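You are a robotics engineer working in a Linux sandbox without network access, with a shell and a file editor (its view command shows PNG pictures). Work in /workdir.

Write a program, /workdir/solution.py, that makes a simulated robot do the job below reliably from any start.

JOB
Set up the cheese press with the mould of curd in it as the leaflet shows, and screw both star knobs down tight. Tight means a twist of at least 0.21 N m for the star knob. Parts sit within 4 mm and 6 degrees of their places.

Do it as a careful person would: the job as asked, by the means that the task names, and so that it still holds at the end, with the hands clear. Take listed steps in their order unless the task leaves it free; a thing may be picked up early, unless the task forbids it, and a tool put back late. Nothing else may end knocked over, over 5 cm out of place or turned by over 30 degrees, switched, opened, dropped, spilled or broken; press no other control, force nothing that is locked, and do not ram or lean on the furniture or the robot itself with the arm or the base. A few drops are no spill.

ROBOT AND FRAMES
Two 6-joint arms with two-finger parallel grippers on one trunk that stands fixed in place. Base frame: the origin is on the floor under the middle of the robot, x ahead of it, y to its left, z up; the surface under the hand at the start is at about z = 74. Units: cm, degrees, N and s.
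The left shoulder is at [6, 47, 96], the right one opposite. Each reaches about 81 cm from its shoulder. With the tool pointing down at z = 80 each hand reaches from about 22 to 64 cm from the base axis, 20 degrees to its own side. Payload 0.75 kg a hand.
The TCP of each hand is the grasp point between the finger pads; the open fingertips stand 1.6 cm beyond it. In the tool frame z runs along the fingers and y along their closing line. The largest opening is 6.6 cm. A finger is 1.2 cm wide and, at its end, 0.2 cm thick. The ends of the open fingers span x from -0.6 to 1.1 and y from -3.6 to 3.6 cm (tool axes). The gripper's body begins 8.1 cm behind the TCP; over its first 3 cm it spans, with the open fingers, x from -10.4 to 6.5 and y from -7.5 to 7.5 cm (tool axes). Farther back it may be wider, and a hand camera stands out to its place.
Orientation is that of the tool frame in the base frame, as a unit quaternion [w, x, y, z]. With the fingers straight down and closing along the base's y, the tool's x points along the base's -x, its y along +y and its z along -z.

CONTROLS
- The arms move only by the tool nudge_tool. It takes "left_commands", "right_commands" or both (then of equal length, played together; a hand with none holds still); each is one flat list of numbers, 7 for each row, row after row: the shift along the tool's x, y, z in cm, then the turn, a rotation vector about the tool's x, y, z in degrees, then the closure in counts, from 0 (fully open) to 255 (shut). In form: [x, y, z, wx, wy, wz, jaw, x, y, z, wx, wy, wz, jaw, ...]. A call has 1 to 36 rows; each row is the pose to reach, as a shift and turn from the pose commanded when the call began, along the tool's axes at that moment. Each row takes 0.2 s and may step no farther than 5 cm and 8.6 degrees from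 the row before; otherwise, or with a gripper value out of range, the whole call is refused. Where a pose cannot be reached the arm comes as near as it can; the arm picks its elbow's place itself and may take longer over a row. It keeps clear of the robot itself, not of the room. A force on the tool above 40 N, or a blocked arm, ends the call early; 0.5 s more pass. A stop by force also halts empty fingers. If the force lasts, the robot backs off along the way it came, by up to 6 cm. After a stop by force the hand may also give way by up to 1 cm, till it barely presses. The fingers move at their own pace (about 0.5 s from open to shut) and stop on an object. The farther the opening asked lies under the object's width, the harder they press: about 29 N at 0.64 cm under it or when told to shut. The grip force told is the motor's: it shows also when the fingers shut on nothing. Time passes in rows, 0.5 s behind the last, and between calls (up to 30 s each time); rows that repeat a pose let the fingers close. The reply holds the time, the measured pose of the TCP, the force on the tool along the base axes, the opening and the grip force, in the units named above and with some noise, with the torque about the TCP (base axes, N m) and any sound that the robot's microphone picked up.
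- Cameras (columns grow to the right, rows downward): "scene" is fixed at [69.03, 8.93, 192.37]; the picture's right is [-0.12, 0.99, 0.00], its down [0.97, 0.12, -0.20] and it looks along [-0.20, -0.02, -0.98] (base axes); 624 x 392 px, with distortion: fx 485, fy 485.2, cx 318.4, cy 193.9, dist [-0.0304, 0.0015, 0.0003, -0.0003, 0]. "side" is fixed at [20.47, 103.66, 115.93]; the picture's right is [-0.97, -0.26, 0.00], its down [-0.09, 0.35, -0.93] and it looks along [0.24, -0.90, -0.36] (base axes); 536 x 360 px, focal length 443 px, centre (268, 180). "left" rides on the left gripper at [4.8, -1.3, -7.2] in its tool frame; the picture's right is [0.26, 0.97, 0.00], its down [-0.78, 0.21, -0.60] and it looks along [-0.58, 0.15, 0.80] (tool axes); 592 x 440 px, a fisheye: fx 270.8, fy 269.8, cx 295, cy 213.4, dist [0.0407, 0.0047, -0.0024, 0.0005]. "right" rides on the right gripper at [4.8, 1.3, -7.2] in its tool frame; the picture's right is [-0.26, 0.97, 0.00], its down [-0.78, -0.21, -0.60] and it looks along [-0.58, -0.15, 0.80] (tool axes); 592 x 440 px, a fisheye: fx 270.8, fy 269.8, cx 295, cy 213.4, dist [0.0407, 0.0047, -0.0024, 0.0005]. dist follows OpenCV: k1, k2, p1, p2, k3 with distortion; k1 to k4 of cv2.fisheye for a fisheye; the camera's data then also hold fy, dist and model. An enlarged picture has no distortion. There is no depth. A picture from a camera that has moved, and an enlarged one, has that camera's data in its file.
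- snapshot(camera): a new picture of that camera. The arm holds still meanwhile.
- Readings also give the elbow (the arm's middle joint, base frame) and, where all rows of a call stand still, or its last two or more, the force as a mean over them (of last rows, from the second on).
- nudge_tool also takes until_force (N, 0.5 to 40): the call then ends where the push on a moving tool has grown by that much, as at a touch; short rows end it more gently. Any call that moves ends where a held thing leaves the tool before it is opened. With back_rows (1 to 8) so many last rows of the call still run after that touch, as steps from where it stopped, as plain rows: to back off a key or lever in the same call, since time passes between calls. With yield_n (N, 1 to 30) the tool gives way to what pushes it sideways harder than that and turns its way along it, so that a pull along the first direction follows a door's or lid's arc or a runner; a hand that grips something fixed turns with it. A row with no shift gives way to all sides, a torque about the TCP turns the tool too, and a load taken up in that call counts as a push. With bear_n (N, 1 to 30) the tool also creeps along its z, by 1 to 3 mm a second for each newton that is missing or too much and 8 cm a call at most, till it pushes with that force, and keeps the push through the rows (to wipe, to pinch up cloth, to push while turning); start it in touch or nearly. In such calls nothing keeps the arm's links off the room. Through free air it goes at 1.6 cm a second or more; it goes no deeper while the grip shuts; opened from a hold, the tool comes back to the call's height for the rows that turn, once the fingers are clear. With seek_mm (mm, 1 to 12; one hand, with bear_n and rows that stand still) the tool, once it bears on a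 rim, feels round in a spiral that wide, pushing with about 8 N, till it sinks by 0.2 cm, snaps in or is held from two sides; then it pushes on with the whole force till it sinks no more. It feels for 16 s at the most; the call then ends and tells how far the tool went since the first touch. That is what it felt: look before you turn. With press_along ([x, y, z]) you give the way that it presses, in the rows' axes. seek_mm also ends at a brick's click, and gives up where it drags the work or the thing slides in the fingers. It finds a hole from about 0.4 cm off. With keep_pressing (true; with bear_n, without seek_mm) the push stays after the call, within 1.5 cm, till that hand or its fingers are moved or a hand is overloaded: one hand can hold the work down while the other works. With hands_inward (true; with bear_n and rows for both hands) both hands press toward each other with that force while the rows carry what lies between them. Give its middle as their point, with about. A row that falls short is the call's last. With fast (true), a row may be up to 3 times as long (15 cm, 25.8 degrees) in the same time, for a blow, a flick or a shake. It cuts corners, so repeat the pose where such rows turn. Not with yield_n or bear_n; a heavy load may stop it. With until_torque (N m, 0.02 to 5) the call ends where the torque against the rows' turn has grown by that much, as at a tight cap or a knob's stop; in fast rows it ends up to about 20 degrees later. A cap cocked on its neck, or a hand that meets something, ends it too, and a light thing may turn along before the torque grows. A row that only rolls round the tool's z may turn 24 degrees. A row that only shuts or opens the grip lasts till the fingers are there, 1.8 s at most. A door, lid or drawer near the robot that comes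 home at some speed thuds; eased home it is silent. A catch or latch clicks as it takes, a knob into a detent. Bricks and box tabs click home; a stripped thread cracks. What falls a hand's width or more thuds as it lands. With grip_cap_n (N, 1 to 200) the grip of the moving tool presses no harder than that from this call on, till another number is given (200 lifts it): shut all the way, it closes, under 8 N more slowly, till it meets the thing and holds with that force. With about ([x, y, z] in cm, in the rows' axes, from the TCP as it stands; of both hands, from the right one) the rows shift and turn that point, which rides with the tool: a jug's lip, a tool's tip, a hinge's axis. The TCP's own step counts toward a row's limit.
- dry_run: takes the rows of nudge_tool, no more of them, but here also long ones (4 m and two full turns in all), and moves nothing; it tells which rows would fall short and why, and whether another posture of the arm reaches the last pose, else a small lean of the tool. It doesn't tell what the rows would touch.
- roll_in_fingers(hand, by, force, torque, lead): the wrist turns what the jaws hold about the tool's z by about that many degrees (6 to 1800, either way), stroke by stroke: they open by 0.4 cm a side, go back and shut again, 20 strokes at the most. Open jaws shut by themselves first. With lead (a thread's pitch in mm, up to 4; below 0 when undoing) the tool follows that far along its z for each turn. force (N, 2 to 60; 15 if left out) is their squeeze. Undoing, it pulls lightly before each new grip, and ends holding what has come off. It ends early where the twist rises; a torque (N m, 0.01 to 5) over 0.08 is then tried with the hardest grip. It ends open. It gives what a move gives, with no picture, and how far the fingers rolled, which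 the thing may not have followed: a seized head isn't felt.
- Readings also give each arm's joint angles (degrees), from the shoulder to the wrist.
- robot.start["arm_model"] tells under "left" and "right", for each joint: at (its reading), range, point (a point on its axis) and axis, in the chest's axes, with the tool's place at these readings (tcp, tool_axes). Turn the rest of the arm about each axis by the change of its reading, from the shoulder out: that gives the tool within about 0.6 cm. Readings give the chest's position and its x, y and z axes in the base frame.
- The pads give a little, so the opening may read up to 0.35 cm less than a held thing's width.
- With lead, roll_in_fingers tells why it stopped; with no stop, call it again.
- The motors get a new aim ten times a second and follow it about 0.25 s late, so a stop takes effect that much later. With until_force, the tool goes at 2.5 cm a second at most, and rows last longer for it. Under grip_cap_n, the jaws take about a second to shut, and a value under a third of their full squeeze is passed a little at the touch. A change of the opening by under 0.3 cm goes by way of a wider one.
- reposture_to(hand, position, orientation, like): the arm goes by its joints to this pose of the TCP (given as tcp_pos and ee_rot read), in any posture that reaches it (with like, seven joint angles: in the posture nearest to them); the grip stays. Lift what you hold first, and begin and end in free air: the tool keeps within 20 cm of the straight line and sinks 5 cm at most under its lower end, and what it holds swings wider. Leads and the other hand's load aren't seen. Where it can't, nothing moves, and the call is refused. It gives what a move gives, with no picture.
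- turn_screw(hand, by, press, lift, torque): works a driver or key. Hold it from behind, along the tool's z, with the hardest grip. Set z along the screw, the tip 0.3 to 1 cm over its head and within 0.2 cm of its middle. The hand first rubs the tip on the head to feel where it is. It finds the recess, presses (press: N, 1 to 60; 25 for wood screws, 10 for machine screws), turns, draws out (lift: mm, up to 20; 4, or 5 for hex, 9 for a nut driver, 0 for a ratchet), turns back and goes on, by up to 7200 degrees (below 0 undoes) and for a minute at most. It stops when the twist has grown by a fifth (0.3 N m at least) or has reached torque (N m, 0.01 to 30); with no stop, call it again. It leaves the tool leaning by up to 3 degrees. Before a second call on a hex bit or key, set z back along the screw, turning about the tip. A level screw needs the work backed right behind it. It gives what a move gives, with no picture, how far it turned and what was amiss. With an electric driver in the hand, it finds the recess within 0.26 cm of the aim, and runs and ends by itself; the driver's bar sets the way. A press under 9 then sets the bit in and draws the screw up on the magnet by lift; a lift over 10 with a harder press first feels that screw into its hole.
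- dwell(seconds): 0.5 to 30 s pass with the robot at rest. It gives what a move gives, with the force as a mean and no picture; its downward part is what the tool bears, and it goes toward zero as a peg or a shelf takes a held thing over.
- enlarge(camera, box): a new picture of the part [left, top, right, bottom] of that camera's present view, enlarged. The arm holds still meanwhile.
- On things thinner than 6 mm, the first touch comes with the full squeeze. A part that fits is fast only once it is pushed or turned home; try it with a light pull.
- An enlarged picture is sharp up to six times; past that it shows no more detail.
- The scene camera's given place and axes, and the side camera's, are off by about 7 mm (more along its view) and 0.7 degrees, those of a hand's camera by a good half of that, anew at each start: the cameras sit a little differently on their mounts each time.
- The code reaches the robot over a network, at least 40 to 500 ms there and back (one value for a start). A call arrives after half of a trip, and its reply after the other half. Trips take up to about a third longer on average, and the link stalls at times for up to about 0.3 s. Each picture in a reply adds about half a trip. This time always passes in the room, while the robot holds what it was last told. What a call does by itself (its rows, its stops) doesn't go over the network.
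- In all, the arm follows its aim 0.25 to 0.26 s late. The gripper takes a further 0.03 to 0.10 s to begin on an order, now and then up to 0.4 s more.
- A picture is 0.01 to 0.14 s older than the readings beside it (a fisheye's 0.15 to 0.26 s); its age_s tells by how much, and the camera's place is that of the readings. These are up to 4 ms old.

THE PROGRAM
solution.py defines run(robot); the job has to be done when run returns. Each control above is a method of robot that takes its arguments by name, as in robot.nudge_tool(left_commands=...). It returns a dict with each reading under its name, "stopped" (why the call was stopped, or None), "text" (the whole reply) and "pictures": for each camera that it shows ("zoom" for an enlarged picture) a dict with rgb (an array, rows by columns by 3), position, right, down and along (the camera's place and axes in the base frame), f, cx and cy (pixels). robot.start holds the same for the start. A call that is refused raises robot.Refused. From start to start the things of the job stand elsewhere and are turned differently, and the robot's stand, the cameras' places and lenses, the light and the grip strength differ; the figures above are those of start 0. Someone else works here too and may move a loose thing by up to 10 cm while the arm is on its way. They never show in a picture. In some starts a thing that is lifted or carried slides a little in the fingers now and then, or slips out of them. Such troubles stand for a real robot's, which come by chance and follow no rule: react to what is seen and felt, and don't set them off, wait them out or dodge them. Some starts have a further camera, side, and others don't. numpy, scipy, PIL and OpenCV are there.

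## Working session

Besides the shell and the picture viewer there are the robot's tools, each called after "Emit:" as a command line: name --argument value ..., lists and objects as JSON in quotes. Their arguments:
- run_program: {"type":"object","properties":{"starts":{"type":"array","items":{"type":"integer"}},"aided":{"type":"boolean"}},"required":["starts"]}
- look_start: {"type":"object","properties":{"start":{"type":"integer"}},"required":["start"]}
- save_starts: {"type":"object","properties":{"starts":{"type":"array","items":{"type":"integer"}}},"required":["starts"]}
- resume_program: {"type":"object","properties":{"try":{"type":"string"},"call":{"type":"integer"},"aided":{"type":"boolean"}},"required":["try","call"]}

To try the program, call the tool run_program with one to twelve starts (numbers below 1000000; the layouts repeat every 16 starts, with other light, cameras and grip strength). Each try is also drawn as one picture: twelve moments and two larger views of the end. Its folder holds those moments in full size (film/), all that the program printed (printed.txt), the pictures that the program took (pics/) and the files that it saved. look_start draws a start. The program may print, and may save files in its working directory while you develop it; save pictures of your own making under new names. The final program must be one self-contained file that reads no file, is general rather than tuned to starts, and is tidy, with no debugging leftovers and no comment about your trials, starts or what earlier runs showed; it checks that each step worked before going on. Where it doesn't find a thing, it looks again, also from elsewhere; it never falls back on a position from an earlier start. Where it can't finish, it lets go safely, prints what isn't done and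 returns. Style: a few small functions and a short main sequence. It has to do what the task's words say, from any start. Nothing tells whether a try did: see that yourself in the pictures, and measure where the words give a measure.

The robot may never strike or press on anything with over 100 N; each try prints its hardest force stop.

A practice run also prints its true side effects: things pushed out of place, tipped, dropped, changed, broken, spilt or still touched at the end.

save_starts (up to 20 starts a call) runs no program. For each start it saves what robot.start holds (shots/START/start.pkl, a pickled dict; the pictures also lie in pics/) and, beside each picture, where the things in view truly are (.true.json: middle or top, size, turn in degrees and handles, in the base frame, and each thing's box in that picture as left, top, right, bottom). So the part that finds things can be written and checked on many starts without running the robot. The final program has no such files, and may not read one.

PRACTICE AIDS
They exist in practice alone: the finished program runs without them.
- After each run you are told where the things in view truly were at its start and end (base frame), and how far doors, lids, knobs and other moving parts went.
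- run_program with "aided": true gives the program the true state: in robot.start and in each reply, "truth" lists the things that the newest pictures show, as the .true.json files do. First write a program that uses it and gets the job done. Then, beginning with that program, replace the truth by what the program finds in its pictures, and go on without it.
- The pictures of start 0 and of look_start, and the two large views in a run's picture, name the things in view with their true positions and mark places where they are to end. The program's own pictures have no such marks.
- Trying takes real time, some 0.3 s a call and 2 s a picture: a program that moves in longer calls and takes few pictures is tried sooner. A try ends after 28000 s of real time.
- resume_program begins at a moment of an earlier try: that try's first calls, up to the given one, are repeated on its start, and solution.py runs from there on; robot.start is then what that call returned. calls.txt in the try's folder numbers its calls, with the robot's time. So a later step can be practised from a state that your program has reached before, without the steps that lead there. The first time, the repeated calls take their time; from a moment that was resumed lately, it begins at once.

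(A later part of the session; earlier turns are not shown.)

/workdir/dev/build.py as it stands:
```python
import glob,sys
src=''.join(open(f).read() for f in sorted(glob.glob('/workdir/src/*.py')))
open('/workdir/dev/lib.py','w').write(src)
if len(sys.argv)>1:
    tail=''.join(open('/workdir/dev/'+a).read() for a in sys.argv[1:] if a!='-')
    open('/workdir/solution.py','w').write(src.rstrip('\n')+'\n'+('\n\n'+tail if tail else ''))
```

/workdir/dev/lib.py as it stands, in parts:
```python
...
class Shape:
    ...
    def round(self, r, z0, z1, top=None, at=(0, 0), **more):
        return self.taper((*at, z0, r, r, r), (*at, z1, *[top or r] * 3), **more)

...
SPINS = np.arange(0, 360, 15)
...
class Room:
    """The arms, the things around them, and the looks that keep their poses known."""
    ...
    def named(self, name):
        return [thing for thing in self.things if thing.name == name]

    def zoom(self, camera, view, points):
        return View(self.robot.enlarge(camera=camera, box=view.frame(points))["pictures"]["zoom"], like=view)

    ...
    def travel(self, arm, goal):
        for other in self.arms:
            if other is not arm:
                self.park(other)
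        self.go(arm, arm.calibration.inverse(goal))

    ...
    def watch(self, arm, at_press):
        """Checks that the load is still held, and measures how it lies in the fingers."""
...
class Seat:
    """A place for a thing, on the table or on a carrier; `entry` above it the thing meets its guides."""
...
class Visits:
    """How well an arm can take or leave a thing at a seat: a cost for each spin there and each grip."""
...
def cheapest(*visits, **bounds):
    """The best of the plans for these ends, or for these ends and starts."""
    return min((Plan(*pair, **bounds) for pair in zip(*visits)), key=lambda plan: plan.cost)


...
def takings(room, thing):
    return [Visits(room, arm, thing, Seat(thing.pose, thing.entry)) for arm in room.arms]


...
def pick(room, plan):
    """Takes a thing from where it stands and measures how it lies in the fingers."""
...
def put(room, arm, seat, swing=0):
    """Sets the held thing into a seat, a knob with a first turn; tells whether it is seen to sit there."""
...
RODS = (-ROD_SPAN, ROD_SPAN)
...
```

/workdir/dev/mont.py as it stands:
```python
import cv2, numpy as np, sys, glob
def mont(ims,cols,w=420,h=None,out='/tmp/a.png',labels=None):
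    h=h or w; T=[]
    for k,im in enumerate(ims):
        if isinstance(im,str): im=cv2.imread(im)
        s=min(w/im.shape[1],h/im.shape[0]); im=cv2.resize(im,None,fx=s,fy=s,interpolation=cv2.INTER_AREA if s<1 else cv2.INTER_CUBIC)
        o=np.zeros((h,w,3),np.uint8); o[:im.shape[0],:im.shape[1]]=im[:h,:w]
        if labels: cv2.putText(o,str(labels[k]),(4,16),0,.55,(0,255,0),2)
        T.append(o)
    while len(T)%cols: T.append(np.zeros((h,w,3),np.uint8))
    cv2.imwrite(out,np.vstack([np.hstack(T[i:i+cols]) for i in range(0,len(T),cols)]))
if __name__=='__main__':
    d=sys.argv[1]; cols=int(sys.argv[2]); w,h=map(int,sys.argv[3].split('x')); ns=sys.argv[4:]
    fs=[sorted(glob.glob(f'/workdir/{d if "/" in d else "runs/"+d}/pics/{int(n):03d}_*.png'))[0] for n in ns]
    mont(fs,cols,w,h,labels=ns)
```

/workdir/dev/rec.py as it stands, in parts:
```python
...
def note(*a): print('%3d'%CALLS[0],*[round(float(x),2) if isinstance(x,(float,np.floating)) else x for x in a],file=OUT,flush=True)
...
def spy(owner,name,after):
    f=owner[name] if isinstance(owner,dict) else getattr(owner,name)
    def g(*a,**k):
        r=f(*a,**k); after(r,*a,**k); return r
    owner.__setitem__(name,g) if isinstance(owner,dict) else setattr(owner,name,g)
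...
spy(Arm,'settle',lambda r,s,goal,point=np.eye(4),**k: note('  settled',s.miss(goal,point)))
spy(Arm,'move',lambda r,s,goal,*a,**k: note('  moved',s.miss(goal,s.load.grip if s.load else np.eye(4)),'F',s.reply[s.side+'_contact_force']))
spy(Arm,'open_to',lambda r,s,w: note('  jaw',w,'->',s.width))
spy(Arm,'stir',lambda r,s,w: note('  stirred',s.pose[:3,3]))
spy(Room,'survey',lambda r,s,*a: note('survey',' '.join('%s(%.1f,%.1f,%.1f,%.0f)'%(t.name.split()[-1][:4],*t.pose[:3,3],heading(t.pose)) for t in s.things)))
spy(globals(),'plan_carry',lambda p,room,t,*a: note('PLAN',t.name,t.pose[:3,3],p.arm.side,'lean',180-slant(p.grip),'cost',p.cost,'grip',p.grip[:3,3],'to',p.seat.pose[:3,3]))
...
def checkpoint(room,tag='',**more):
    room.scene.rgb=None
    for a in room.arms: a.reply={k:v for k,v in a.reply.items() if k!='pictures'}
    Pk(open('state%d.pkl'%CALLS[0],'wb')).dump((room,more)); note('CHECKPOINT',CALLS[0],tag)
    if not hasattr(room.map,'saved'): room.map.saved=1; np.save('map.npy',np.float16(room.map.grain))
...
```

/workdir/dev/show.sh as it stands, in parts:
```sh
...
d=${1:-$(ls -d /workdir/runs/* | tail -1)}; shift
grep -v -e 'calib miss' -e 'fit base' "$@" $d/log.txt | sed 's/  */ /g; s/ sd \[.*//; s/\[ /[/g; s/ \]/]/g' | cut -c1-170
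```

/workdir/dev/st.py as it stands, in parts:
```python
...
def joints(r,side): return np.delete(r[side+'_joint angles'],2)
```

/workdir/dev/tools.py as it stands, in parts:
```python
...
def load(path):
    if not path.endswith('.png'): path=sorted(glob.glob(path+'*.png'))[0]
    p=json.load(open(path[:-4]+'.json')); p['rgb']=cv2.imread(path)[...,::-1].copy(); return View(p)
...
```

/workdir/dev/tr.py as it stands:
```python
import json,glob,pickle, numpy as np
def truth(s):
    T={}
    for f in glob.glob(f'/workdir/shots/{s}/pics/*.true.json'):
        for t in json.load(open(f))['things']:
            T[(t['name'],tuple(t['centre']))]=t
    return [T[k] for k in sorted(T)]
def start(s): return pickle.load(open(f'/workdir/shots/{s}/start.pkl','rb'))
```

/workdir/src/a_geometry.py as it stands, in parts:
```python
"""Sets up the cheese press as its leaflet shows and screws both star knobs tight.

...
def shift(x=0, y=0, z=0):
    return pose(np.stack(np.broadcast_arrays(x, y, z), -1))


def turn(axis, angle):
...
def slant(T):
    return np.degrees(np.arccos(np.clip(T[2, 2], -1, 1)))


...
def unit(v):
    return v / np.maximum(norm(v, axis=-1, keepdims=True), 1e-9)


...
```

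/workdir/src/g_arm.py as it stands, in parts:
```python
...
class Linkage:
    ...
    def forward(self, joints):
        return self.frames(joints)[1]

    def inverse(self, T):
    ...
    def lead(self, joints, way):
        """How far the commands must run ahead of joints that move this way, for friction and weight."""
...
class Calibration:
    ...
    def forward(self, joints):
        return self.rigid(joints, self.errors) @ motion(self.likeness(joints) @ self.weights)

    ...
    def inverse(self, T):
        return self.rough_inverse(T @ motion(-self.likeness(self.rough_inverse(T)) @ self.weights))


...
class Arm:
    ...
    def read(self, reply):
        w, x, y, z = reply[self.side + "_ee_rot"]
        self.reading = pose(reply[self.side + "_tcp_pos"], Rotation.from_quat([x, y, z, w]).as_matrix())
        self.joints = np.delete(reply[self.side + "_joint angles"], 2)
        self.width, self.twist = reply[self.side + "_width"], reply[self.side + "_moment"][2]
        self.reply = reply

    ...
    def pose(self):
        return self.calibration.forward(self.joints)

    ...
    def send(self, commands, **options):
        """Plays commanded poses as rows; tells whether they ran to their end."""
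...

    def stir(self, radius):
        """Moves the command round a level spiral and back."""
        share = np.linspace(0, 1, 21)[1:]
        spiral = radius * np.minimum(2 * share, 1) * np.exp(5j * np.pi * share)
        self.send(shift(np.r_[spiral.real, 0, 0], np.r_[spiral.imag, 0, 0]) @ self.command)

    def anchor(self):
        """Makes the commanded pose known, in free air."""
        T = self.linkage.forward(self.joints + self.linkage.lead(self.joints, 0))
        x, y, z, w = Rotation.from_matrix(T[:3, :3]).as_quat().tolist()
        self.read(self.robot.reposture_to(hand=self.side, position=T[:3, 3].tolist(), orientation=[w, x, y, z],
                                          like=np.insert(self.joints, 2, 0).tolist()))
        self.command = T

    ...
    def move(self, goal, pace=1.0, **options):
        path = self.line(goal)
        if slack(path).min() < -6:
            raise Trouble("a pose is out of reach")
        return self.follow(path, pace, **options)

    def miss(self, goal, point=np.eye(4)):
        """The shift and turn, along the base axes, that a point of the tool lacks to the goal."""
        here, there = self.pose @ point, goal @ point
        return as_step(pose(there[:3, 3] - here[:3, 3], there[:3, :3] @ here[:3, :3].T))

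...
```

```bash
cd /workdir && python3 - <<'E'
s=open('src/g_arm.py').read()
a=s.index("    def stir(self, radius):"); b=s.index("    def anchor(self):")
s=s[:a]+'''    def dip(self, depth, centre=False):
        """Sinks by the shoulder alone, straight down at the shoulder's height, while friction holds the other joints."""
        way, start = np.array([0, np.sign(depth), 0, 0, 0, 0]), self.linkage.inverse(self.command)
        goal = self.joints + self.linkage.lead(self.joints, way) + np.where(way, self.trim[int(depth < 0)], self.trim.mean(0))
        goal[1] += np.degrees(depth / norm(self.pose[:2, 3] - self.linkage.shoulder[:2]))
        goal = goal if centre else np.where(way, goal, start)
        self.send(self.linkage.forward(np.r_[np.linspace(start, goal, 6)[1:], [goal]]))

'''+s[b:]
open('src/g_arm.py','w').write(s)
s=open('dev/rec.py').read()
s=s.replace("spy(Arm,'stir',lambda r,s,w: note('  stirred',s.pose[:3,3]))\n","")
open('dev/rec.py','w').write(s)
E
cat > dev/x_e.py <<'E'
def main(robot):
    room=Room(robot); checkpoint(room,'ready')
    for name,height,entry in (('star knob',22.05,.45),('washer',21.3,1.2)):
        seats=[Seat(shift(x,0,height),entry,room.base) for x in RODS]
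        plans=[cheapest([Visits(room,a,t,s,SPINS,32*(name=='star knob')) for a in room.arms],takings(room,t)) for t in room.named(name) for s in seats]
        plan=max((p for p in plans if p.cost<30),key=lambda p:p.cost); arm=plan.arm; seat=plan.seat
        note('PLAN',name,arm.side,180-slant(plan.grip),seat.pose[:3,3])
        room.zoom('scene',room.scene,seat.pose[:3,3]+np.array([[-4,-4,0],[4,4,0]]))
        pick(room,plan); load=arm.load
        aim=lambda h: shift(z=h)@seat.pose@turn('z',plan.swing)@inv(load.grip)
        room.travel(arm,aim(seat.rise)); room.watch(arm,True)
        arm.move(aim(entry+.8),.4); room.watch(arm,True); checkpoint(room,'hover')
        room.zoom('scene',room.scene,seat.pose[:3,3]+np.array([[-4,-4,0],[4,4,0]]))
        rad=unit((seat.pose[:3,3]-arm.linkage.shoulder)*[1,1,0]); R=np.array([rad,np.cross([0,0,1],rad),[0,0,1]])
        at=lambda: R@-arm.miss(aim(0),load.grip)[:3]
        note('JOINTS',arm.joints)
        for k,(u,v) in enumerate([(0,0),(.1,0),(-.1,0),(.2,0),(-.2,0),(.3,0),(-.3,0),(0,.1),(0,-.1),(0,.2),(0,-.2),(0,0),(.05,0),(-.05,0)]):
            for n in range(8):
                p=at()
                if p[2]<entry+.25: arm.dip(p[2]-entry-.8,k%2)
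                elif norm(p[:2]-[u,v])>.05: arm.send(np.array([shift(*.9*(R.T@[u-p[0],v-p[1],0]))@arm.command]*2))
                else: break
            p=at(); arm.dip(p[2]+.6,k%2); q=at(); F=arm.reply[arm.side+'_contact_force']; arm.dip(-entry-.8+q[2],k%2)
            note('PECK',k%2,'want',u,v,'n',n,'from',p,'to',q,'up',at(),F[2])
        room.watch(arm,True)
        put(room,arm,load.origin)
E
python3 dev/build.py rec.py x_e.py
```

```text
(no output)
```

Emit:
run_program --starts '[0,5,8,11,2,4]' --aided true

```text
start 0: the program ran to its end; ended at 377 s after 306 calls; force stops 0; side effects: none; picture: runs/018_start0/film.png
truly, at the start (base frame, cm): press base middle [51.7, 9.1, 85.2], turned -95.0 degrees; whey pan middle [39.0, 34.9, 75.2], turned 7.0 degrees; draining grid middle [59.7, 36.3, 76.1], turned -81.0 degrees; cheese mould middle [73.1, -33.5, 77.6], turned -21.0 degrees; follower middle [37.7, -28.2, 76.0], turned -100.0 degrees; pressing block middle [29.5, -9.1, 76.8], turned -40.0 degrees; cross bar middle [42.2, 50.5, 75.0], turned -16.0 degrees; spring middle [39.3, -4.4, 75.6], turned -119.0 degrees; brass washer middle [58.1, -16.8, 76.0], turned -97.0 degrees; spring middle [66.0, 11.5, 75.6], turned -151.0 degrees; brass washer middle [53.1, -16.2, 76.0], turned -97.0 degrees; star knob middle [67.9, -21.1, 75.1], turned 33.0 degrees; star knob middle [37.5, -14.4, 75.1], turned 32.0 degrees; peg board middle [55.6, -17.0, 75.2], turned 173.0 degrees
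truly, at the end (base frame, cm): press base middle [51.7, 9.1, 85.2], turned -95.0 degrees; whey pan middle [39.0, 34.9, 75.2], turned 7.0 degrees; draining grid middle [59.7, 36.3, 76.1], turned -81.0 degrees; cheese mould middle [73.1, -33.5, 77.6], turned -21.0 degrees; follower middle [37.7, -28.2, 76.0], turned -100.0 degrees; pressing block middle [29.5, -9.1, 76.8], turned -40.0 degrees; cross bar middle [42.2, 50.5, 75.0], turned -16.0 degrees; spring middle [39.3, -4.4, 75.6], turned -119.0 degrees; brass washer middle [58.1, -16.9, 76.0], turned -97.0 degrees; spring middle [66.0, 11.5, 75.6], turned -151.0 degrees; brass washer middle [53.2, -16.2, 76.0], turned -97.0 degrees; star knob middle [67.9, -21.1, 75.1], turned 33.0 degrees; star knob middle [37.6, -14.4, 75.1], turned 32.0 degrees; peg board middle [55.5, -17.1, 75.2], turned 173.0 degrees; leaflet middle [83.3, 7.4, 87.3], turned -90.0 degrees

start 5: the program ran to its end; ended at 227 s after 159 calls; force stops 0; side effects: none; picture: runs/018_start5/film.png
truly, at the start (base frame, cm): press base middle [44.1, -12.1, 85.2], turned 11.0 degrees; whey pan middle [44.2, 9.1, 75.2], turned 40.0 degrees; draining grid middle [61.5, 20.2, 76.1], turned -106.0 degrees; cheese mould middle [47.6, -28.5, 77.6], turned -90.0 degrees; follower middle [40.2, -39.4, 76.0], turned -27.0 degrees; pressing block middle [35.1, -28.6, 76.8], turned -28.0 degrees; cross bar middle [39.7, 30.3, 75.0], turned 137.0 degrees; spring middle [67.1, -24.6, 75.6], turned -26.0 degrees; brass washer middle [57.4, -42.0, 76.0], turned -80.0 degrees; spring middle [70.0, -43.4, 75.6], turned -3.0 degrees; brass washer middle [52.5, -42.9, 76.0], turned -80.0 degrees; star knob middle [30.6, -45.5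, 75.1], turned 139.0 degrees; star knob middle [70.0, -49.2, 75.1], turned -158.0 degrees; peg board middle [55.0, -42.9, 75.2], turned -170.0 degrees
truly, at the end (base frame, cm): press base middle [43.4, -20.5, 85.2], turned -32.0 degrees; whey pan middle [44.2, 9.1, 75.2], turned 40.0 degrees; draining grid middle [61.5, 20.2, 76.1], turned -106.0 degrees; cheese mould middle [43.9, -35.2, 77.6], turned -73.0 degrees; follower middle [38.9, -41.0, 76.0], turned -31.0 degrees; pressing block middle [35.1, -28.6, 76.8], turned -28.0 degrees; cross bar middle [39.7, 30.3, 75.0], turned 137.0 degrees; spring middle [67.1, -24.6, 75.6], turned -26.0 degrees; brass washer middle [57.4, -42.1, 76.0], turned -80.0 degrees; spring middle [70.0, -43.4, 75.6], turned -3.0 degrees; brass washer middle [52.5, -42.9, 76.0], turned -80.0 degrees; star knob middle [51.9, -25.8, 97.2], turned -132.0 degrees; star knob middle [70.0, -49.2, 75.1], turned -158.0 degrees; peg board middle [55.0, -43.0, 75.2], turned -170.0 degrees; folded green t-shirt middle [46.2, 75.5, 77.1], turned -89.0 degrees; folded green t-shirt middle [46.5, 75.9, 75.0], turned -91.0 degrees
^^^^^^^^^^^^^^
  File "solution.py", line 1075, in travel
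    self.go(arm, arm.calibration.inverse(goal))
    ~~~~~~~^^^^^^^^^^^^^^^^^^^^^^^^^^^^^^^^^^^^
  File "solution.py", line 1081, in go
    raise Trouble("the arm met something on its way")
<run_path>.Trouble: the arm met something on its way

start 8: the program ran to its end; ended at 1 s after 1 calls; force stops 0; side effects: none; picture: runs/018_start8/film.png
truly, at the start (base frame, cm): press base middle [44.8, -3.4, 85.2], turned 89.0 degrees; whey pan middle [49.8, 20.5, 75.2], turned -113.0 degrees; draining grid middle [66.3, 15.1, 76.1], turned -99.0 degrees; cheese mould middle [51.6, -27.6, 77.6], turned -53.0 degrees; follower middle [41.7, -50.9, 76.0], turned 147.0 degrees; pressing block middle [67.9, -21.7, 76.8], turned 96.0 degrees; cross bar middle [63.6, 42.6, 75.0], turned 44.0 degrees; spring middle [60.7, -17.4, 75.6], turned 150.0 degrees; brass washer middle [67.3, -40.3, 76.0], turned -90.0 degrees; spring middle [60.4, -53.3, 75.6], turned -151.0 degrees; brass washer middle [62.3, -40.3, 76.0], turned -90.0 degrees; star knob middle [61.4, -22.9, 75.1], turned 179.0 degrees; star knob middle [41.9, -27.0, 75.1], turned 35.0 degrees; peg board middle [64.8, -40.8, 75.2], turned -180.0 degrees
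truly, at the end (base frame, cm): press base middle [44.8, -3.4, 85.2], turned 89.0 degrees; whey pan middle [49.8, 20.5, 75.2], turned -113.0 degrees; draining grid middle [66.3, 15.1, 76.1], turned -99.0 degrees; cheese mould middle [51.6, -27.6, 77.6], turned -53.0 degrees; follower middle [41.7, -50.9, 76.0], turned 147.0 degrees; pressing block middle [67.9, -21.7, 76.8], turned 96.0 degrees; cross bar middle [63.6, 42.6, 75.0], turned 44.0 degrees; spring middle [60.7, -17.4, 75.6], turned 150.0 degrees; brass washer middle [67.3, -40.3, 76.0], turned -90.0 degrees; spring middle [60.4, -53.3, 75.6], turned -151.0 degrees; brass washer middle [62.3, -40.3, 76.0], turned -90.0 degrees; star knob middle [61.4, -22.9, 75.1], turned 179.0 degrees; star knob middle [41.9, -27.0, 75.1], turned 35.0 degrees; peg board middle [64.8, -40.8, 75.2], turned -180.0 degrees
arm.pose[2, 3])) @ arm.pose)
    ~~~~~~~~^^^^^^^^^^^^^^^^^^^^^^^^^^^^^^^^^^^^^^^^^^^^^^^^^^
  File "solution.py", line 1536, in g
    r=f(*a,**k); after(r,*a,**k); return r
  File "solution.py", line 961, in move
    raise Trouble("a pose is out of reach")
<run_path>.Trouble: a pose is out of reach

start 11: the program ran to its end; ended at 377 s after 300 calls; force stops 0; side effects: none; picture: runs/018_start11/film.png
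truly, at the start (base frame, cm): press base middle [42.1, 7.7, 85.2], turned -21.0 degrees; whey pan middle [36.9, 35.6, 75.2], turned 29.0 degrees; draining grid middle [59.2, 34.9, 76.1], turned -82.0 degrees; cheese mould middle [29.6, -12.5, 77.6], turned 73.0 degrees; follower middle [28.3, -27.5, 76.0], turned -144.0 degrees; pressing block middle [66.7, -14.3, 76.8], turned -64.0 degrees; cross bar middle [48.0, 56.5, 75.0], turned -7.0 degrees; spring middle [70.1, -24.0, 75.6], turned -45.0 degrees; brass washer middle [56.5, -21.2, 76.0], turned -78.0 degrees; spring middle [40.5, -15.6, 75.6], turned 29.0 degrees; brass washer middle [51.6, -22.2, 76.0], turned -78.0 degrees; star knob middle [45.6, -8.5, 75.1], turned 107.0 degrees; star knob middle [44.8, -38.2, 75.1], turned 137.0 degrees; peg board middle [54.1, -22.2, 75.2], turned -168.0 degrees
truly, at the end (base frame, cm): press base middle [42.1, 7.7, 85.2], turned -21.0 degrees; whey pan middle [36.9, 35.6, 75.2], turned 29.0 degrees; draining grid middle [59.2, 34.9, 76.1], turned -82.0 degrees; cheese mould middle [29.6, -12.5, 77.6], turned 73.0 degrees; follower middle [28.3, -27.5, 76.0], turned -144.0 degrees; pressing block middle [66.7, -14.3, 76.8], turned -64.0 degrees; cross bar middle [48.0, 56.5, 75.0], turned -7.0 degrees; spring middle [70.1, -24.0, 75.6], turned -45.0 degrees; brass washer middle [56.6, -21.2, 76.0], turned -78.0 degrees; spring middle [40.5, -15.6, 75.6], turned 29.0 degrees; brass washer middle [51.7, -22.2, 76.0], turned -79.0 degrees; star knob middle [45.6, -8.5, 75.1], turned 107.0 degrees; star knob middle [44.9, -38.0, 75.1], turned 137.0 degrees; peg board middle [54.3, -22.2, 75.2], turned -168.0 degrees; folded green t-shirt middle [41.2, 95.5, 77.1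], turned -89.0 degrees; folded green t-shirt middle [41.5, 95.9, 75.0], turned -91.0 degrees

start 2: the program ran to its end; ended at 417 s after 283 calls; force stops 0; side effects: none; picture: runs/018_start2/film.png
truly, at the start (base frame, cm): press base middle [53.3, -9.3, 85.2], turned -88.0 degrees; whey pan middle [33.1, 15.2, 75.2], turned -100.0 degrees; draining grid middle [56.8, 20.6, 76.1], turned -81.0 degrees; cheese mould middle [35.0, -26.4, 77.6], turned 94.0 degrees; follower middle [42.4, -51.9, 76.0], turned -106.0 degrees; pressing block middle [33.2, -12.7, 76.8], turned -58.0 degrees; cross bar middle [60.7, 35.8, 75.0], turned 166.0 degrees; spring middle [72.5, -40.7, 75.6], turned 22.0 degrees; brass washer middle [64.9, -43.7, 76.0], turned -90.0 degrees; spring middle [24.6, -34.1, 75.6], turned -12.0 degrees; brass washer middle [59.9, -43.7, 76.0], turned -90.0 degrees; star knob middle [46.2, -26.8, 75.1], turned -151.0 degrees; star knob middle [60.7, -32.1, 75.1], turned -152.0 degrees; peg board middle [62.4, -44.2, 75.2], turned 180.0 degrees; leaflet middle [82.4, -14.5, 87.3], turned -91.0 degrees
truly, at the end (base frame, cm): press base middle [53.3, -9.2, 85.2], turned -88.0 degrees; whey pan middle [33.1, 15.2, 75.2], turned -100.0 degrees; draining grid middle [56.8, 20.6, 76.1], turned -81.0 degrees; cheese mould middle [35.0, -26.4, 77.6], turned 94.0 degrees; follower middle [42.4, -51.9, 76.0], turned -106.0 degrees; pressing block middle [33.2, -12.7, 76.8], turned -58.0 degrees; cross bar middle [60.7, 35.8, 75.0], turned 166.0 degrees; spring middle [72.5, -40.7, 75.6], turned 22.0 degrees; brass washer middle [64.9, -43.7, 76.0], turned -90.0 degrees; spring middle [24.6, -34.1, 75.6], turned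 -12.0 degrees; brass washer middle [59.9, -43.7, 76.0], turned -83.0 degrees; star knob middle [46.4, -26.8, 75.1], turned -151.0 degrees; star knob middle [60.7, -32.1, 75.1], turned -152.0 degrees; peg board middle [62.4, -44.2, 75.2], turned 180.0 degrees; folded green t-shirt middle [46.2, 75.5, 77.1], turned -89.0 degrees; leaflet middle [82.4, -14.5, 87.3], turned -91.0 degrees

start 4: the program ran to its end; ended at 1 s after 1 calls; force stops 0; side effects: none; picture: runs/018_start4/film.png
truly, at the start (base frame, cm): press base middle [40.9, -9.9, 85.2], turned 179.0 degrees; whey pan middle [46.1, 17.3, 75.2], turned 32.0 degrees; draining grid middle [62.4, 12.1, 76.1], turned -93.0 degrees; cheese mould middle [47.8, -25.7, 77.6], turned -9.0 degrees; follower middle [60.4, -58.3, 76.0], turned -31.0 degrees; pressing block middle [62.5, -1.9, 76.8], turned -76.0 degrees; cross bar middle [46.9, 35.5, 75.0], turned 29.0 degrees; spring middle [50.4, -44.4, 75.6], turned 32.0 degrees; brass washer middle [65.6, -34.4, 76.0], turned -91.0 degrees; spring middle [55.6, -24.2, 75.6], turned 51.0 degrees; brass washer middle [60.6, -34.4, 76.0], turned -91.0 degrees; star knob middle [38.5, -33.4, 75.1], turned -118.0 degrees; star knob middle [73.0, -49.3, 75.1], turned 42.0 degrees
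truly, at the end (base frame, cm): press base middle [40.9, -9.9, 85.2], turned 179.0 degrees; whey pan middle [46.1, 17.3, 75.2], turned 32.0 degrees; draining grid middle [62.4, 12.1, 76.1], turned -93.0 degrees; cheese mould middle [47.8, -25.7, 77.6], turned -9.0 degrees; follower middle [60.4, -58.3, 76.0], turned -31.0 degrees; pressing block middle [62.5, -1.9, 76.8], turned -76.0 degrees; cross bar middle [46.9, 35.5, 75.0], turned 29.0 degrees; spring middle [50.4, -44.4, 75.6], turned 32.0 degrees; brass washer middle [65.6, -34.4, 76.0], turned -91.0 degrees; spring middle [55.6, -24.2, 75.6], turned 51.0 degrees; brass washer middle [60.6, -34.4, 76.0], turned -91.0 degrees; star knob middle [38.5, -33.4, 75.1], turned -118.0 degrees; star knob middle [73.0, -49.3, 75.1], turned 42.0 degrees
arm.pose[2, 3])) @ arm.pose)
    ~~~~~~~~^^^^^^^^^^^^^^^^^^^^^^^^^^^^^^^^^^^^^^^^^^^^^^^^^^
  File "solution.py", line 1536, in g
    r=f(*a,**k); after(r,*a,**k); return r
  File "solution.py", line 961, in move
    raise Trouble("a pose is out of reach")
<run_path>.Trouble: a pose is out of reach
```

```bash
cd /workdir && for s in 0 5 11 2; do echo == $s; grep -E 'PLAN|PECK|JOINTS|STOP|TEXT' runs/018_start$s/log.txt | sed 's/  */ /g; s/\[ /[/g; s/ \]/]/g; s/PECK//' | cut -c1-130; done; python3 - <<'E'
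import sys; sys.path.insert(0,'dev')
from tools import *
for k in range(16):
    s=start(k); print(k,[ (np.round(s[a+'_tcp_pos']).tolist(),np.round(s[a+'_joint angles']).tolist()) for a in('left','right')])
E
```

```text
== 0
 33 PLAN star knob right 35.0 [51.31 0.34 96.05]
 59 JOINTS [42.2 45.1 37.7 12.8 70.3 -30.9]
 69  0 want 0 0 n 7 from [0.03 -0.15 2.18] to [-0.08 -0.03 0.06] up [0. 0.06 1.66] 11.9
 76  1 want 0.1 0 n 5 from [0.1 -0.05 2.44] to [0.23 -0.13 0.62] up [0.21 -0.12 1.35] 5.8
 81  0 want -0.1 0 n 3 from [-0.09 0.03 1.75] to [0.01 -0.03 0.43] up [-0.02 0.01 1.59] 9.9
 87  1 want 0.2 0 n 4 from [0.21 0.03 2.77] to [0.32 -0.06 0.59] up [0.22 -0.07 1.1] 6.2
 92  0 want -0.2 0 n 3 from [-0.17 -0.03 1.66] to [-0.09 -0.04 0.05] up [-0.17 -0.03 1.4] 15.2
 99  1 want 0.3 0 n 5 from [0.31 0.01 3.74] to [0.5 -0.07 0.61] up [0.4 -0.06 1.19] 8.5
103  0 want -0.3 0 n 2 from [-0.31 -0.01 1.68] to [-0.1 0. 0.1] up [-0.43 -0.04 0.99] 3.3
113  1 want 0 0.1 n 7 from [0.04 -0.07 2.79] to [0.07 -0.05 0.51] up [0.02 -0.07 1.44] 5.2
115  0 want 0 -0.1 n 0 from [0.02 -0.07 1.44] to [0.1 -0.06 0.42] up [-0.04 -0.04 1.2] 6.6
121  1 want 0 0.2 n 4 from [-0.02 0.17 1.51] to [-0.08 -0.09 0.12] up [-0.12 -0.02 1.4] 1.4
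129  0 want 0 -0.2 n 6 from [-0.03 -0.23 2.33] to [0.09 -0.27 0.49] up [0.02 -0.24 1.3] 6.2
134  1 want 0 0 n 3 from [-0. 0.04 1.78] to [-0.02 -0.05 0.07] up [-0.05 -0.02 1.31] 3.8
140  0 want 0.05 0 n 4 from [0.08 -0.01 1.98] to [0.16 -0.08 0.52] up [0.1 0.03 1.98] 2.7
149  1 want -0.05 0 n 7 from [-0.09 0.02 2.08] to [-0.01 -0.09 0.14] up [-0.08 -0.09 1.36] 8.8
168 PLAN washer right 30.0 [51.22 0.22 95.3]
199 JOINTS [42.8 51. 27.9 9.2 79.4 154.7]
201  0 want 0 0 n 0 from [-0.01 -0.03 1.87] to [0.04 -0.11 -0.08] up [-0.05 -0.13 2.93] 2.1
205  1 want 0.1 0 n 2 from [0.08 -0.02 3.89] to [0.11 0. -0.71] up [0.01 -0.01 2.31] 0.5
210  0 want -0.1 0 n 3 from [-0.11 -0.02 2.51] to [-0.07 -0.15 -0.77] up [-0.11 -0.04 2.15] -1.4
220  1 want 0.2 0 n 7 from [0.31 0.03 4.06] to [0.33 -0.01 0.99] up [0.23 -0.01 2.27] 10.1
224  0 want -0.2 0 n 2 from [-0.22 0.01 2.48] to [-0.1 -0.07 -0.17] up [-0.26 -0.06 2.76] 1.2
228  1 want 0.3 0 n 2 from [0.27 0.01 5.41] to [0.38 -0.1 0.92] up [0.2 -0.07 2.26] 9.1
234  0 want -0.3 0 n 4 from [-0.31 -0.05 2.45] to [-0.15 0.12 1.17] up [-0.35 0.15 2.82] 7.6
244  1 want 0 0.1 n 7 from [-0.01 0.05 4.88] to [0.1 -0.05 -0.39] up [0.03 -0.03 2.38] 2.1
251  0 want 0 -0.1 n 5 from [-0.01 -0.14 2.59] to [-0.01 -0.2 -0.3] up [-0.07 -0.13 2.79] -1.6
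255  1 want 0 0.2 n 2 from [-0.01 0.2 2.87] to [0.02 -0.02 -0.4] up [-0.06 -0.03 2.4] 2.4
265  0 want 0 -0.2 n 7 from [0.01 -0.25 3.33] to [0.01 -0.17 -0.56] up [-0.06 -0.21 3.03] -1.4
269  1 want 0 0 n 2 from [-0.03 0.01 3.33] to [-0.03 0.01 -0.4] up [-0.13 0.02 1.93] 2.5
273  0 want 0.05 0 n 2 from [0.08 0.01 3.02] to [0.29 -0.06 0.81] up [0.14 -0.1 1.1] 7.2
279  1 want -0.05 0 n 4 from [-0.08 0.02 2.45] to [-0.02 -0.03 -0.47] up [-0.1 -0.08 2.42] 3.1
== 5
 33 PLAN star knob right 25.0 [54.17 -10.51 96.05]
 57 JOINTS [33.8 39.1 45.4 10.8 75.7 -22.4]
 63  0 want 0 0 n 4 from [-0.01 0.03 1.8] to [0.18 0.11 0.79] up [0.16 0.05 1.54] 11.0
 73  1 want 0.1 0 n 7 from [0.08 -0.05 1.83] to [0.21 -0.02 0.65] up [0.19 -0.12 1.22] 8.8
 78  0 want -0.1 0 n 3 from [-0.14 -0.01 1.74] to [-0.07 -0.1 0.33] up [-0.17 0.09 0.98] 8.6
 88  1 want 0.2 0 n 7 from [0.19 -0.09 2.36] to [0.43 -0.07 0.72] up [0.37 -0.06 1.3] 10.0
 98  0 want -0.2 0 n 7 from [-0.15 0.05 2.06] to [-0.09 -0.1 0.26] up [-0.2 -0.05 0.66] 7.5
105  1 want 0.3 0 n 5 from [0.33 -0.03 3.24] to [0.56 0.01 0.78] up [0.53 0.06 1.7] 9.6
109  0 want -0.3 0 n 2 from [-0.29 0.03 1.81] to [-0.11 -0.07 0.28] up [-0.22 -0.05 1.04] 7.0
119  1 want 0 0.1 n 7 from [0.02 0.07 2.15] to [-0.08 -0.04 0.24] up [-0.14 -0.07 1.39] 8.7
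122  0 want 0 -0.1 n 1 from [-0.01 -0.07 1.92] to [0.17 -0.05 0.6] up [0.08 -0.11 1.25] 10.3
126  1 want 0 0.2 n 2 from [0. 0.18 1.43] to [-0.06 -0.07 0.23] up [-0.05 -0.09 1.14] 13.1
131  0 want 0 -0.2 n 3 from [-0.03 -0.2 1.36] to [0.06 -0.13 0.51] up [0.06 -0.34 1.67] 7.4
135  1 want 0 0 n 2 from [0.01 -0.02 1.6] to [-0.01 -0.03 0.2] up [-0.09 -0.05 0.22] 10.6
145  0 want 0.05 0 n 7 from [-0.17 -0.08 0.3] to [-0.08 -0.06 0.17] up [-0.08 -0.06 0.17] 7.2
155  1 want -0.05 0 n 7 from [-0.18 -0.21 0.22] to [-0.14 -0.32 0.18] up [-0.17 -0.25 0.22] 4.9
159 STOPPED nudge_tool stopped in row 17 (right hand): the held thing left the tool; the commanded pose is now the measured one
== 11
 33 PLAN star knob right 50.0 [51.81 3.52 96.05]
 62 JOINTS [40. 52. 32.1 34.5 64.5 -57.4]
 66  0 want 0 0 n 2 from [-0.01 0.01 3.07] to [0.16 0.1 0.62] up [0.13 0.01 2.34] 5.2
 68  1 want 0.1 0 n 0 from [0.13 0.01 2.34] to [0.3 0.13 0.6] up [0.28 0.11 1.5] 6.7
 78  0 want -0.1 0 n 7 from [-0.12 -0.05 2.05] to [-0.03 -0.13 0.5] up [-0.09 -0.07 2.04] 7.9
 82  1 want 0.2 0 n 2 from [0.19 0.03 3.89] to [0.38 -0.08 0.61] up [0.3 0.03 1.42] 7.8
 86  0 want -0.2 0 n 2 from [-0.19 -0.01 1.87] to [-0.18 -0.16 0.15] up [-0.26 -0.16 1.23] 8.0
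 91  1 want 0.3 0 n 3 from [0.33 0.03 4.49] to [0.53 -0.07 0.64] up [0.45 -0.1 1.78] 9.2
 98  0 want -0.3 0 n 5 from [-0.3 0.05 2.04] to [-0.23 -0.12 0.13] up [-0.3 -0.01 1.9] 8.0
108  1 want 0 0.1 n 7 from [0.01 0.18 4.54] to [0.2 0.18 0.63] up [0.14 0.13 1.43] 7.6
118  0 want 0 -0.1 n 7 from [-0.01 -0.16 2.12] to [0.13 -0.15 0.54] up [0.03 -0.1 1.46] 6.8
123  1 want 0 0.2 n 3 from [-0.02 0.22 1.98] to [0.11 0.28 0.52] up [0.1 0.21 1.54] 7.2
127  0 want 0 -0.2 n 2 from [0.04 -0.18 1.86] to [-0.03 -0.14 0.46] up [-0.09 -0.15 1.59] 9.0
131  1 want 0 0 n 2 from [-0.01 -0.03 1.9] to [0.11 -0.05 0.56] up [0.06 -0.12 1.92] 8.7
134  0 want 0.05 0 n 1 from [0.06 -0. 2.04] to [0.12 0.05 0.66] up [0.05 -0.06 1.47] 7.4
144  1 want -0.05 0 n 7 from [-0.01 0.05 2.69] to [0.07 0.04 0.57] up [-0.03 -0. 1.42] 6.6
166 PLAN washer right 40.0 [51.73 3.62 95.3]
188 JOINTS [43.8 48.4 38.7 18.8 59.1 144.]
192  0 want 0 0 n 2 from [0. -0.03 1.47] to [-0.08 -0.11 -0.93] up [-0.15 -0.16 2.4] -2.2
202  1 want 0.1 0 n 7 from [0.11 -0.03 3.58] to [0.14 0.05 0.78] up [0.13 0.02 1.97] 8.1
207  0 want -0.1 0 n 3 from [-0.09 -0.02 2.32] to [-0.13 -0.03 -0.95] up [-0.12 0. 2.41] 1.1
214  1 want 0.2 0 n 5 from [0.22 0.02 4.13] to [0.33 0.16 0.96] up [0.29 0.11 2.19] 8.6
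219  0 want -0.2 0 n 3 from [-0.23 0. 2.42] to [-0.15 -0.05 -0.32] up [-0.21 -0.04 2.28] -0.4
229  1 want 0.3 0 n 7 from [0.3 -0.01 4.92] to [0.56 0.06 0.91] up [0.57 0.03 2.25] 9.7
234  0 want -0.3 0 n 3 from [-0.35 -0. 2.57] to [-0.12 -0.05 -0.21] up [-0.25 -0.14 2.26] 1.4
244  1 want 0 0.1 n 7 from [0.05 -0.04 3.75] to [0.15 -0.07 0.81] up [0.06 -0.05 1.85] 9.1
249  0 want 0 -0.1 n 3 from [-0.04 -0.09 2.32] to [-0.05 -0.13 -0.64] up [-0.03 -0.16 2.33] 3.1
253  1 want 0 0.2 n 2 from [-0.04 0.18 2.43] to [0.01 0.03 0.72] up [0.02 -0.01 2.15] 7.2
260  0 want 0 -0.2 n 5 from [-0.03 -0.23 2.42] to [-0.07 -0.09 -0.42] up [-0.17 -0.23 2.31] 2.0
270  1 want 0 0 n 7 from [0. 0.08 3.66] to [-0.06 -0.01 -0.91] up [-0.16 0.04 1.76] -0.8
280  0 want 0.05 0 n 7 from [0.01 -0.07 2.91] to [-0.02 -0.1 -0.72] up [-0.07 -0.02 2.33] 4.1
282  1 want -0.05 0 n 0 from [-0.07 -0.02 2.33] to [-0.05 -0.04 -0.62] up [-0.13 -0.07 1.94] 0.3
== 2
 33 PLAN star knob right 40.0 [52.47 0.39 96.05]
 55 JOINTS [39.3 51.3 28.6 23. 70.5 -43.1]
 61  0 want 0 0 n 4 from [0.02 -0.05 1.98] to [-0.02 -0.06 0.46] up [-0.02 -0.15 2.06] 6.1
 66  1 want 0.1 0 n 3 from [0.11 -0. 2.97] to [0.37 0.05 0.68] up [0.3 0.16 1.75] 5.6
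 69  0 want -0.1 0 n 1 from [-0.06 -0.02 1.69] to [0.03 -0.09 0.53] up [0.08 -0.16 0.99] 10.7
 76  1 want 0.2 0 n 5 from [0.22 0.04 2.62] to [0.32 -0. 0.57] up [0.31 -0.07 1.36] 7.7
 85  0 want -0.2 0 n 7 from [-0.21 -0.03 2.05] to [-0.15 -0.13 0.14] up [-0.17 -0.01 1.2] 6.4
 91  1 want 0.3 0 n 4 from [0.29 -0.03 4.16] to [0.5 -0.05 0.62] up [0.52 -0.06 2.13] 8.5
 95  0 want -0.3 0 n 2 from [-0.32 -0.04 1.59] to [-0.16 -0.06 0.18] up [-0.35 -0.02 1.67] 5.1
 99  1 want 0 0.1 n 2 from [-0.01 0.08 3.65] to [0.28 0.13 0.49] up [0.19 0.14 1.31] 13.5
103  0 want 0 -0.1 n 2 from [0.04 -0.09 1.65] to [0.01 0.01 0.22] up [0.03 -0.05 1.33] 15.2
113  1 want 0 0.2 n 7 from [-0.05 0.1 1.5] to [0.01 0.05 0.27] up [-0.03 0.08 1.07] 11.7
118  0 want 0 -0.2 n 3 from [-0.01 -0.22 1.91] to [0.18 -0.33 0.61] up [0. -0.42 0.66] 12.0
123  1 want 0 0 n 3 from [0.03 -0.01 1.64] to [0.03 0.1 0.34] up [0.02 0.11 1.29] 7.1
127  0 want 0.05 0 n 2 from [0.06 -0. 1.84] to [0.02 0.01 0.21] up [0.05 -0. 1.26] 12.6
130  1 want -0.05 0 n 1 from [-0.08 -0.02 1.33] to [-0. 0.03 0.27] up [-0.08 0.1 1.49] 7.9
147 PLAN washer right 35.0 [52.47 0.39 95.3]
169 JOINTS [42.8 45.3 41.7 10.1 60.9 156.4]
179  0 want 0 0 n 7 from [0.01 -0.03 3.24] to [0.08 0.01 -0.05] up [0.05 0.12 2.58] 2.6
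189  1 want 0.1 0 n 7 from [0.11 0.02 3.47] to [0.17 0. 0.86] up [0.1 0.04 1.77] 8.5
194  0 want -0.1 0 n 3 from [-0.12 0.04 2.15] to [-0.12 0.04 -0.89] up [-0.15 0.07 2.12] 0.6
198  1 want 0.2 0 n 2 from [0.18 -0.02 3.78] to [0.26 -0. 0.89] up [0.21 0.13 1.95] 13.3
205  0 want -0.2 0 n 5 from [-0.23 -0.01 2.36] to [-0.11 0.04 -0.23] up [-0.19 0.09 2.46] 1.4
210  1 want 0.3 0 n 3 from [0.27 0. 4.85] to [0.52 0.02 0.91] up [0.54 0.01 2.05] 10.7
220  0 want -0.3 0 n 7 from [-0.31 -0.02 2.68] to [-0.09 0.13 -0.21] up [-0.26 0.17 1.83] 1.9
224  1 want 0 0.1 n 2 from [0.02 0.11 3.12] to [0.03 0.06 -0.61] up [-0.04 0.1 2.04] 2.2
230  0 want 0 -0.1 n 4 from [0.04 -0.1 2.54] to [-0.05 0. -1.28] up [-0.14 -0.02 2.04] 2.5
235  1 want 0 0.2 n 3 from [0.02 0.21 2.9] to [0.02 0.11 -0.91] up [0.02 0.12 2.19] -0.3
245  0 want 0 -0.2 n 7 from [0.07 -0.14 2.89] to [-0. -0.09 -1.11] up [-0.03 -0.09 1.83] -1.9
250  1 want 0 0 n 3 from [-0. 0.03 2.14] to [-0.03 -0.04 -1.01] up [-0.09 0.07 2.1] -0.7
260  0 want 0.05 0 n 7 from [0.04 0.05 2.76] to [0.06 0.07 -0.69] up [0.05 0.1 2.11] 2.3
265  1 want -0.05 0 n 3 from [-0.04 -0.02 2.31] to [-0.02 0.04 -0.81] up [-0.02 0.04 2.31] -1.5
0 [([31.0, 16.0, 104.0], [50.0, 8.0, 0.0, 84.0, 0.0, 88.0, 50.0]), ([34.0, -11.0, 102.0], [52.0, 20.0, 0.0, 71.0, -0.0, 90.0, 52.0])]
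1 [([35.0, 4.0, 99.0], [56.0, 36.0, 0.0, 48.0, 0.0, 96.0, 56.0]), ([33.0, -25.0, 108.0], [38.0, -2.0, 0.0, 89.0, 0.0, 94.0, 38.0])]
2 [([41.0, 10.0, 96.0], [47.0, 33.0, 0.0, 60.0, 0.0, 88.0, 47.0]), ([46.0, -35.0, 99.0], [16.0, 13.0, 0.0, 85.0, -0.0, 82.0, 16.0])]
3 [([35.0, 5.0, 99.0], [55.0, 33.0, 0.0, 54.0, 0.0, 94.0, 55.0]), ([47.0, -37.0, 101.0], [14.0, 14.0, 0.0, 80.0, -0.0, 86.0, 14.0])]
4 [([35.0, 3.0, 96.0], [56.0, 38.0, 0.0, 52.0, 0.0, 91.0, 56.0]), ([34.0, -24.0, 109.0], [39.0, 0.0, 0.0, 84.0, 0.0, 96.0, 39.0])]
5 [([35.0, 4.0, 96.0], [56.0, 36.0, 0.0, 55.0, 0.0, 90.0, 56.0]), ([45.0, -39.0, 104.0], [11.0, 8.0, 0.0, 84.0, 0.0, 88.0, 11.0])]
6 [([34.0, 8.0, 100.0], [54.0, 25.0, 0.0, 66.0, 0.0, 90.0, 54.0]), ([41.0, -26.0, 99.0], [31.0, 10.0, 0.0, 90.0, 0.0, 81.0, 31.0])]
7 [([34.0, 11.0, 99.0], [53.0, 20.0, 0.0, 76.0, -0.0, 85.0, 52.0]), ([43.0, -30.0, 99.0], [25.0, 11.0, 0.0, 90.0, 0.0, 80.0, 25.0])]
8 [([35.0, 3.0, 96.0], [56.0, 37.0, 0.0, 53.0, 0.0, 91.0, 56.0]), ([43.0, -32.0, 105.0], [21.0, 8.0, 0.0, 81.0, 0.0, 91.0, 21.0])]
9 [([34.0, 11.0, 100.0], [52.0, 19.0, 0.0, 75.0, 0.0, 87.0, 52.0]), ([30.0, -75.0, 104.0], [-49.0, 2.0, 0.0, 90.0, -0.0, 89.0, -49.0])]
10 [([34.0, 9.0, 102.0], [53.0, 23.0, 0.0, 66.0, 0.0, 92.0, 53.0]), ([41.0, -30.0, 99.0], [26.0, 8.0, 0.0, 92.0, 0.0, 80.0, 26.0])]
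11 [([36.0, 21.0, 100.0], [41.0, 9.0, 0.0, 89.0, 0.0, 82.0, 41.0]), ([32.0, -14.0, 100.0], [51.0, 13.0, 0.0, 84.0, 0.0, 84.0, 51.0])]
12 [([35.0, 4.0, 96.0], [56.0, 35.0, 0.0, 57.0, 0.0, 89.0, 56.0]), ([36.0, -42.0, 102.0], [9.0, -10.0, 0.0, 108.0, 0.0, 83.0, 9.0])]
13 [([35.0, 7.0, 96.0], [54.0, 28.0, 0.0, 69.0, 0.0, 84.0, 54.0]), ([40.0, -32.0, 102.0], [24.0, 3.0, 0.0, 94.0, 0.0, 84.0, 24.0])]
14 [([33.0, 12.0, 104.0], [52.0, 18.0, 0.0, 69.0, 0.0, 93.0, 52.0]), ([35.0, -23.0, 108.0], [40.0, 4.0, 0.0, 81.0, 0.0, 96.0, 40.0])]
15 [([33.0, 13.0, 106.0], [51.0, 14.0, 0.0, 71.0, 0.0, 95.0, 51.0]), ([34.0, -10.0, 103.0], [53.0, 22.0, 0.0, 65.0, -0.0, 93.0, 53.0])]
```

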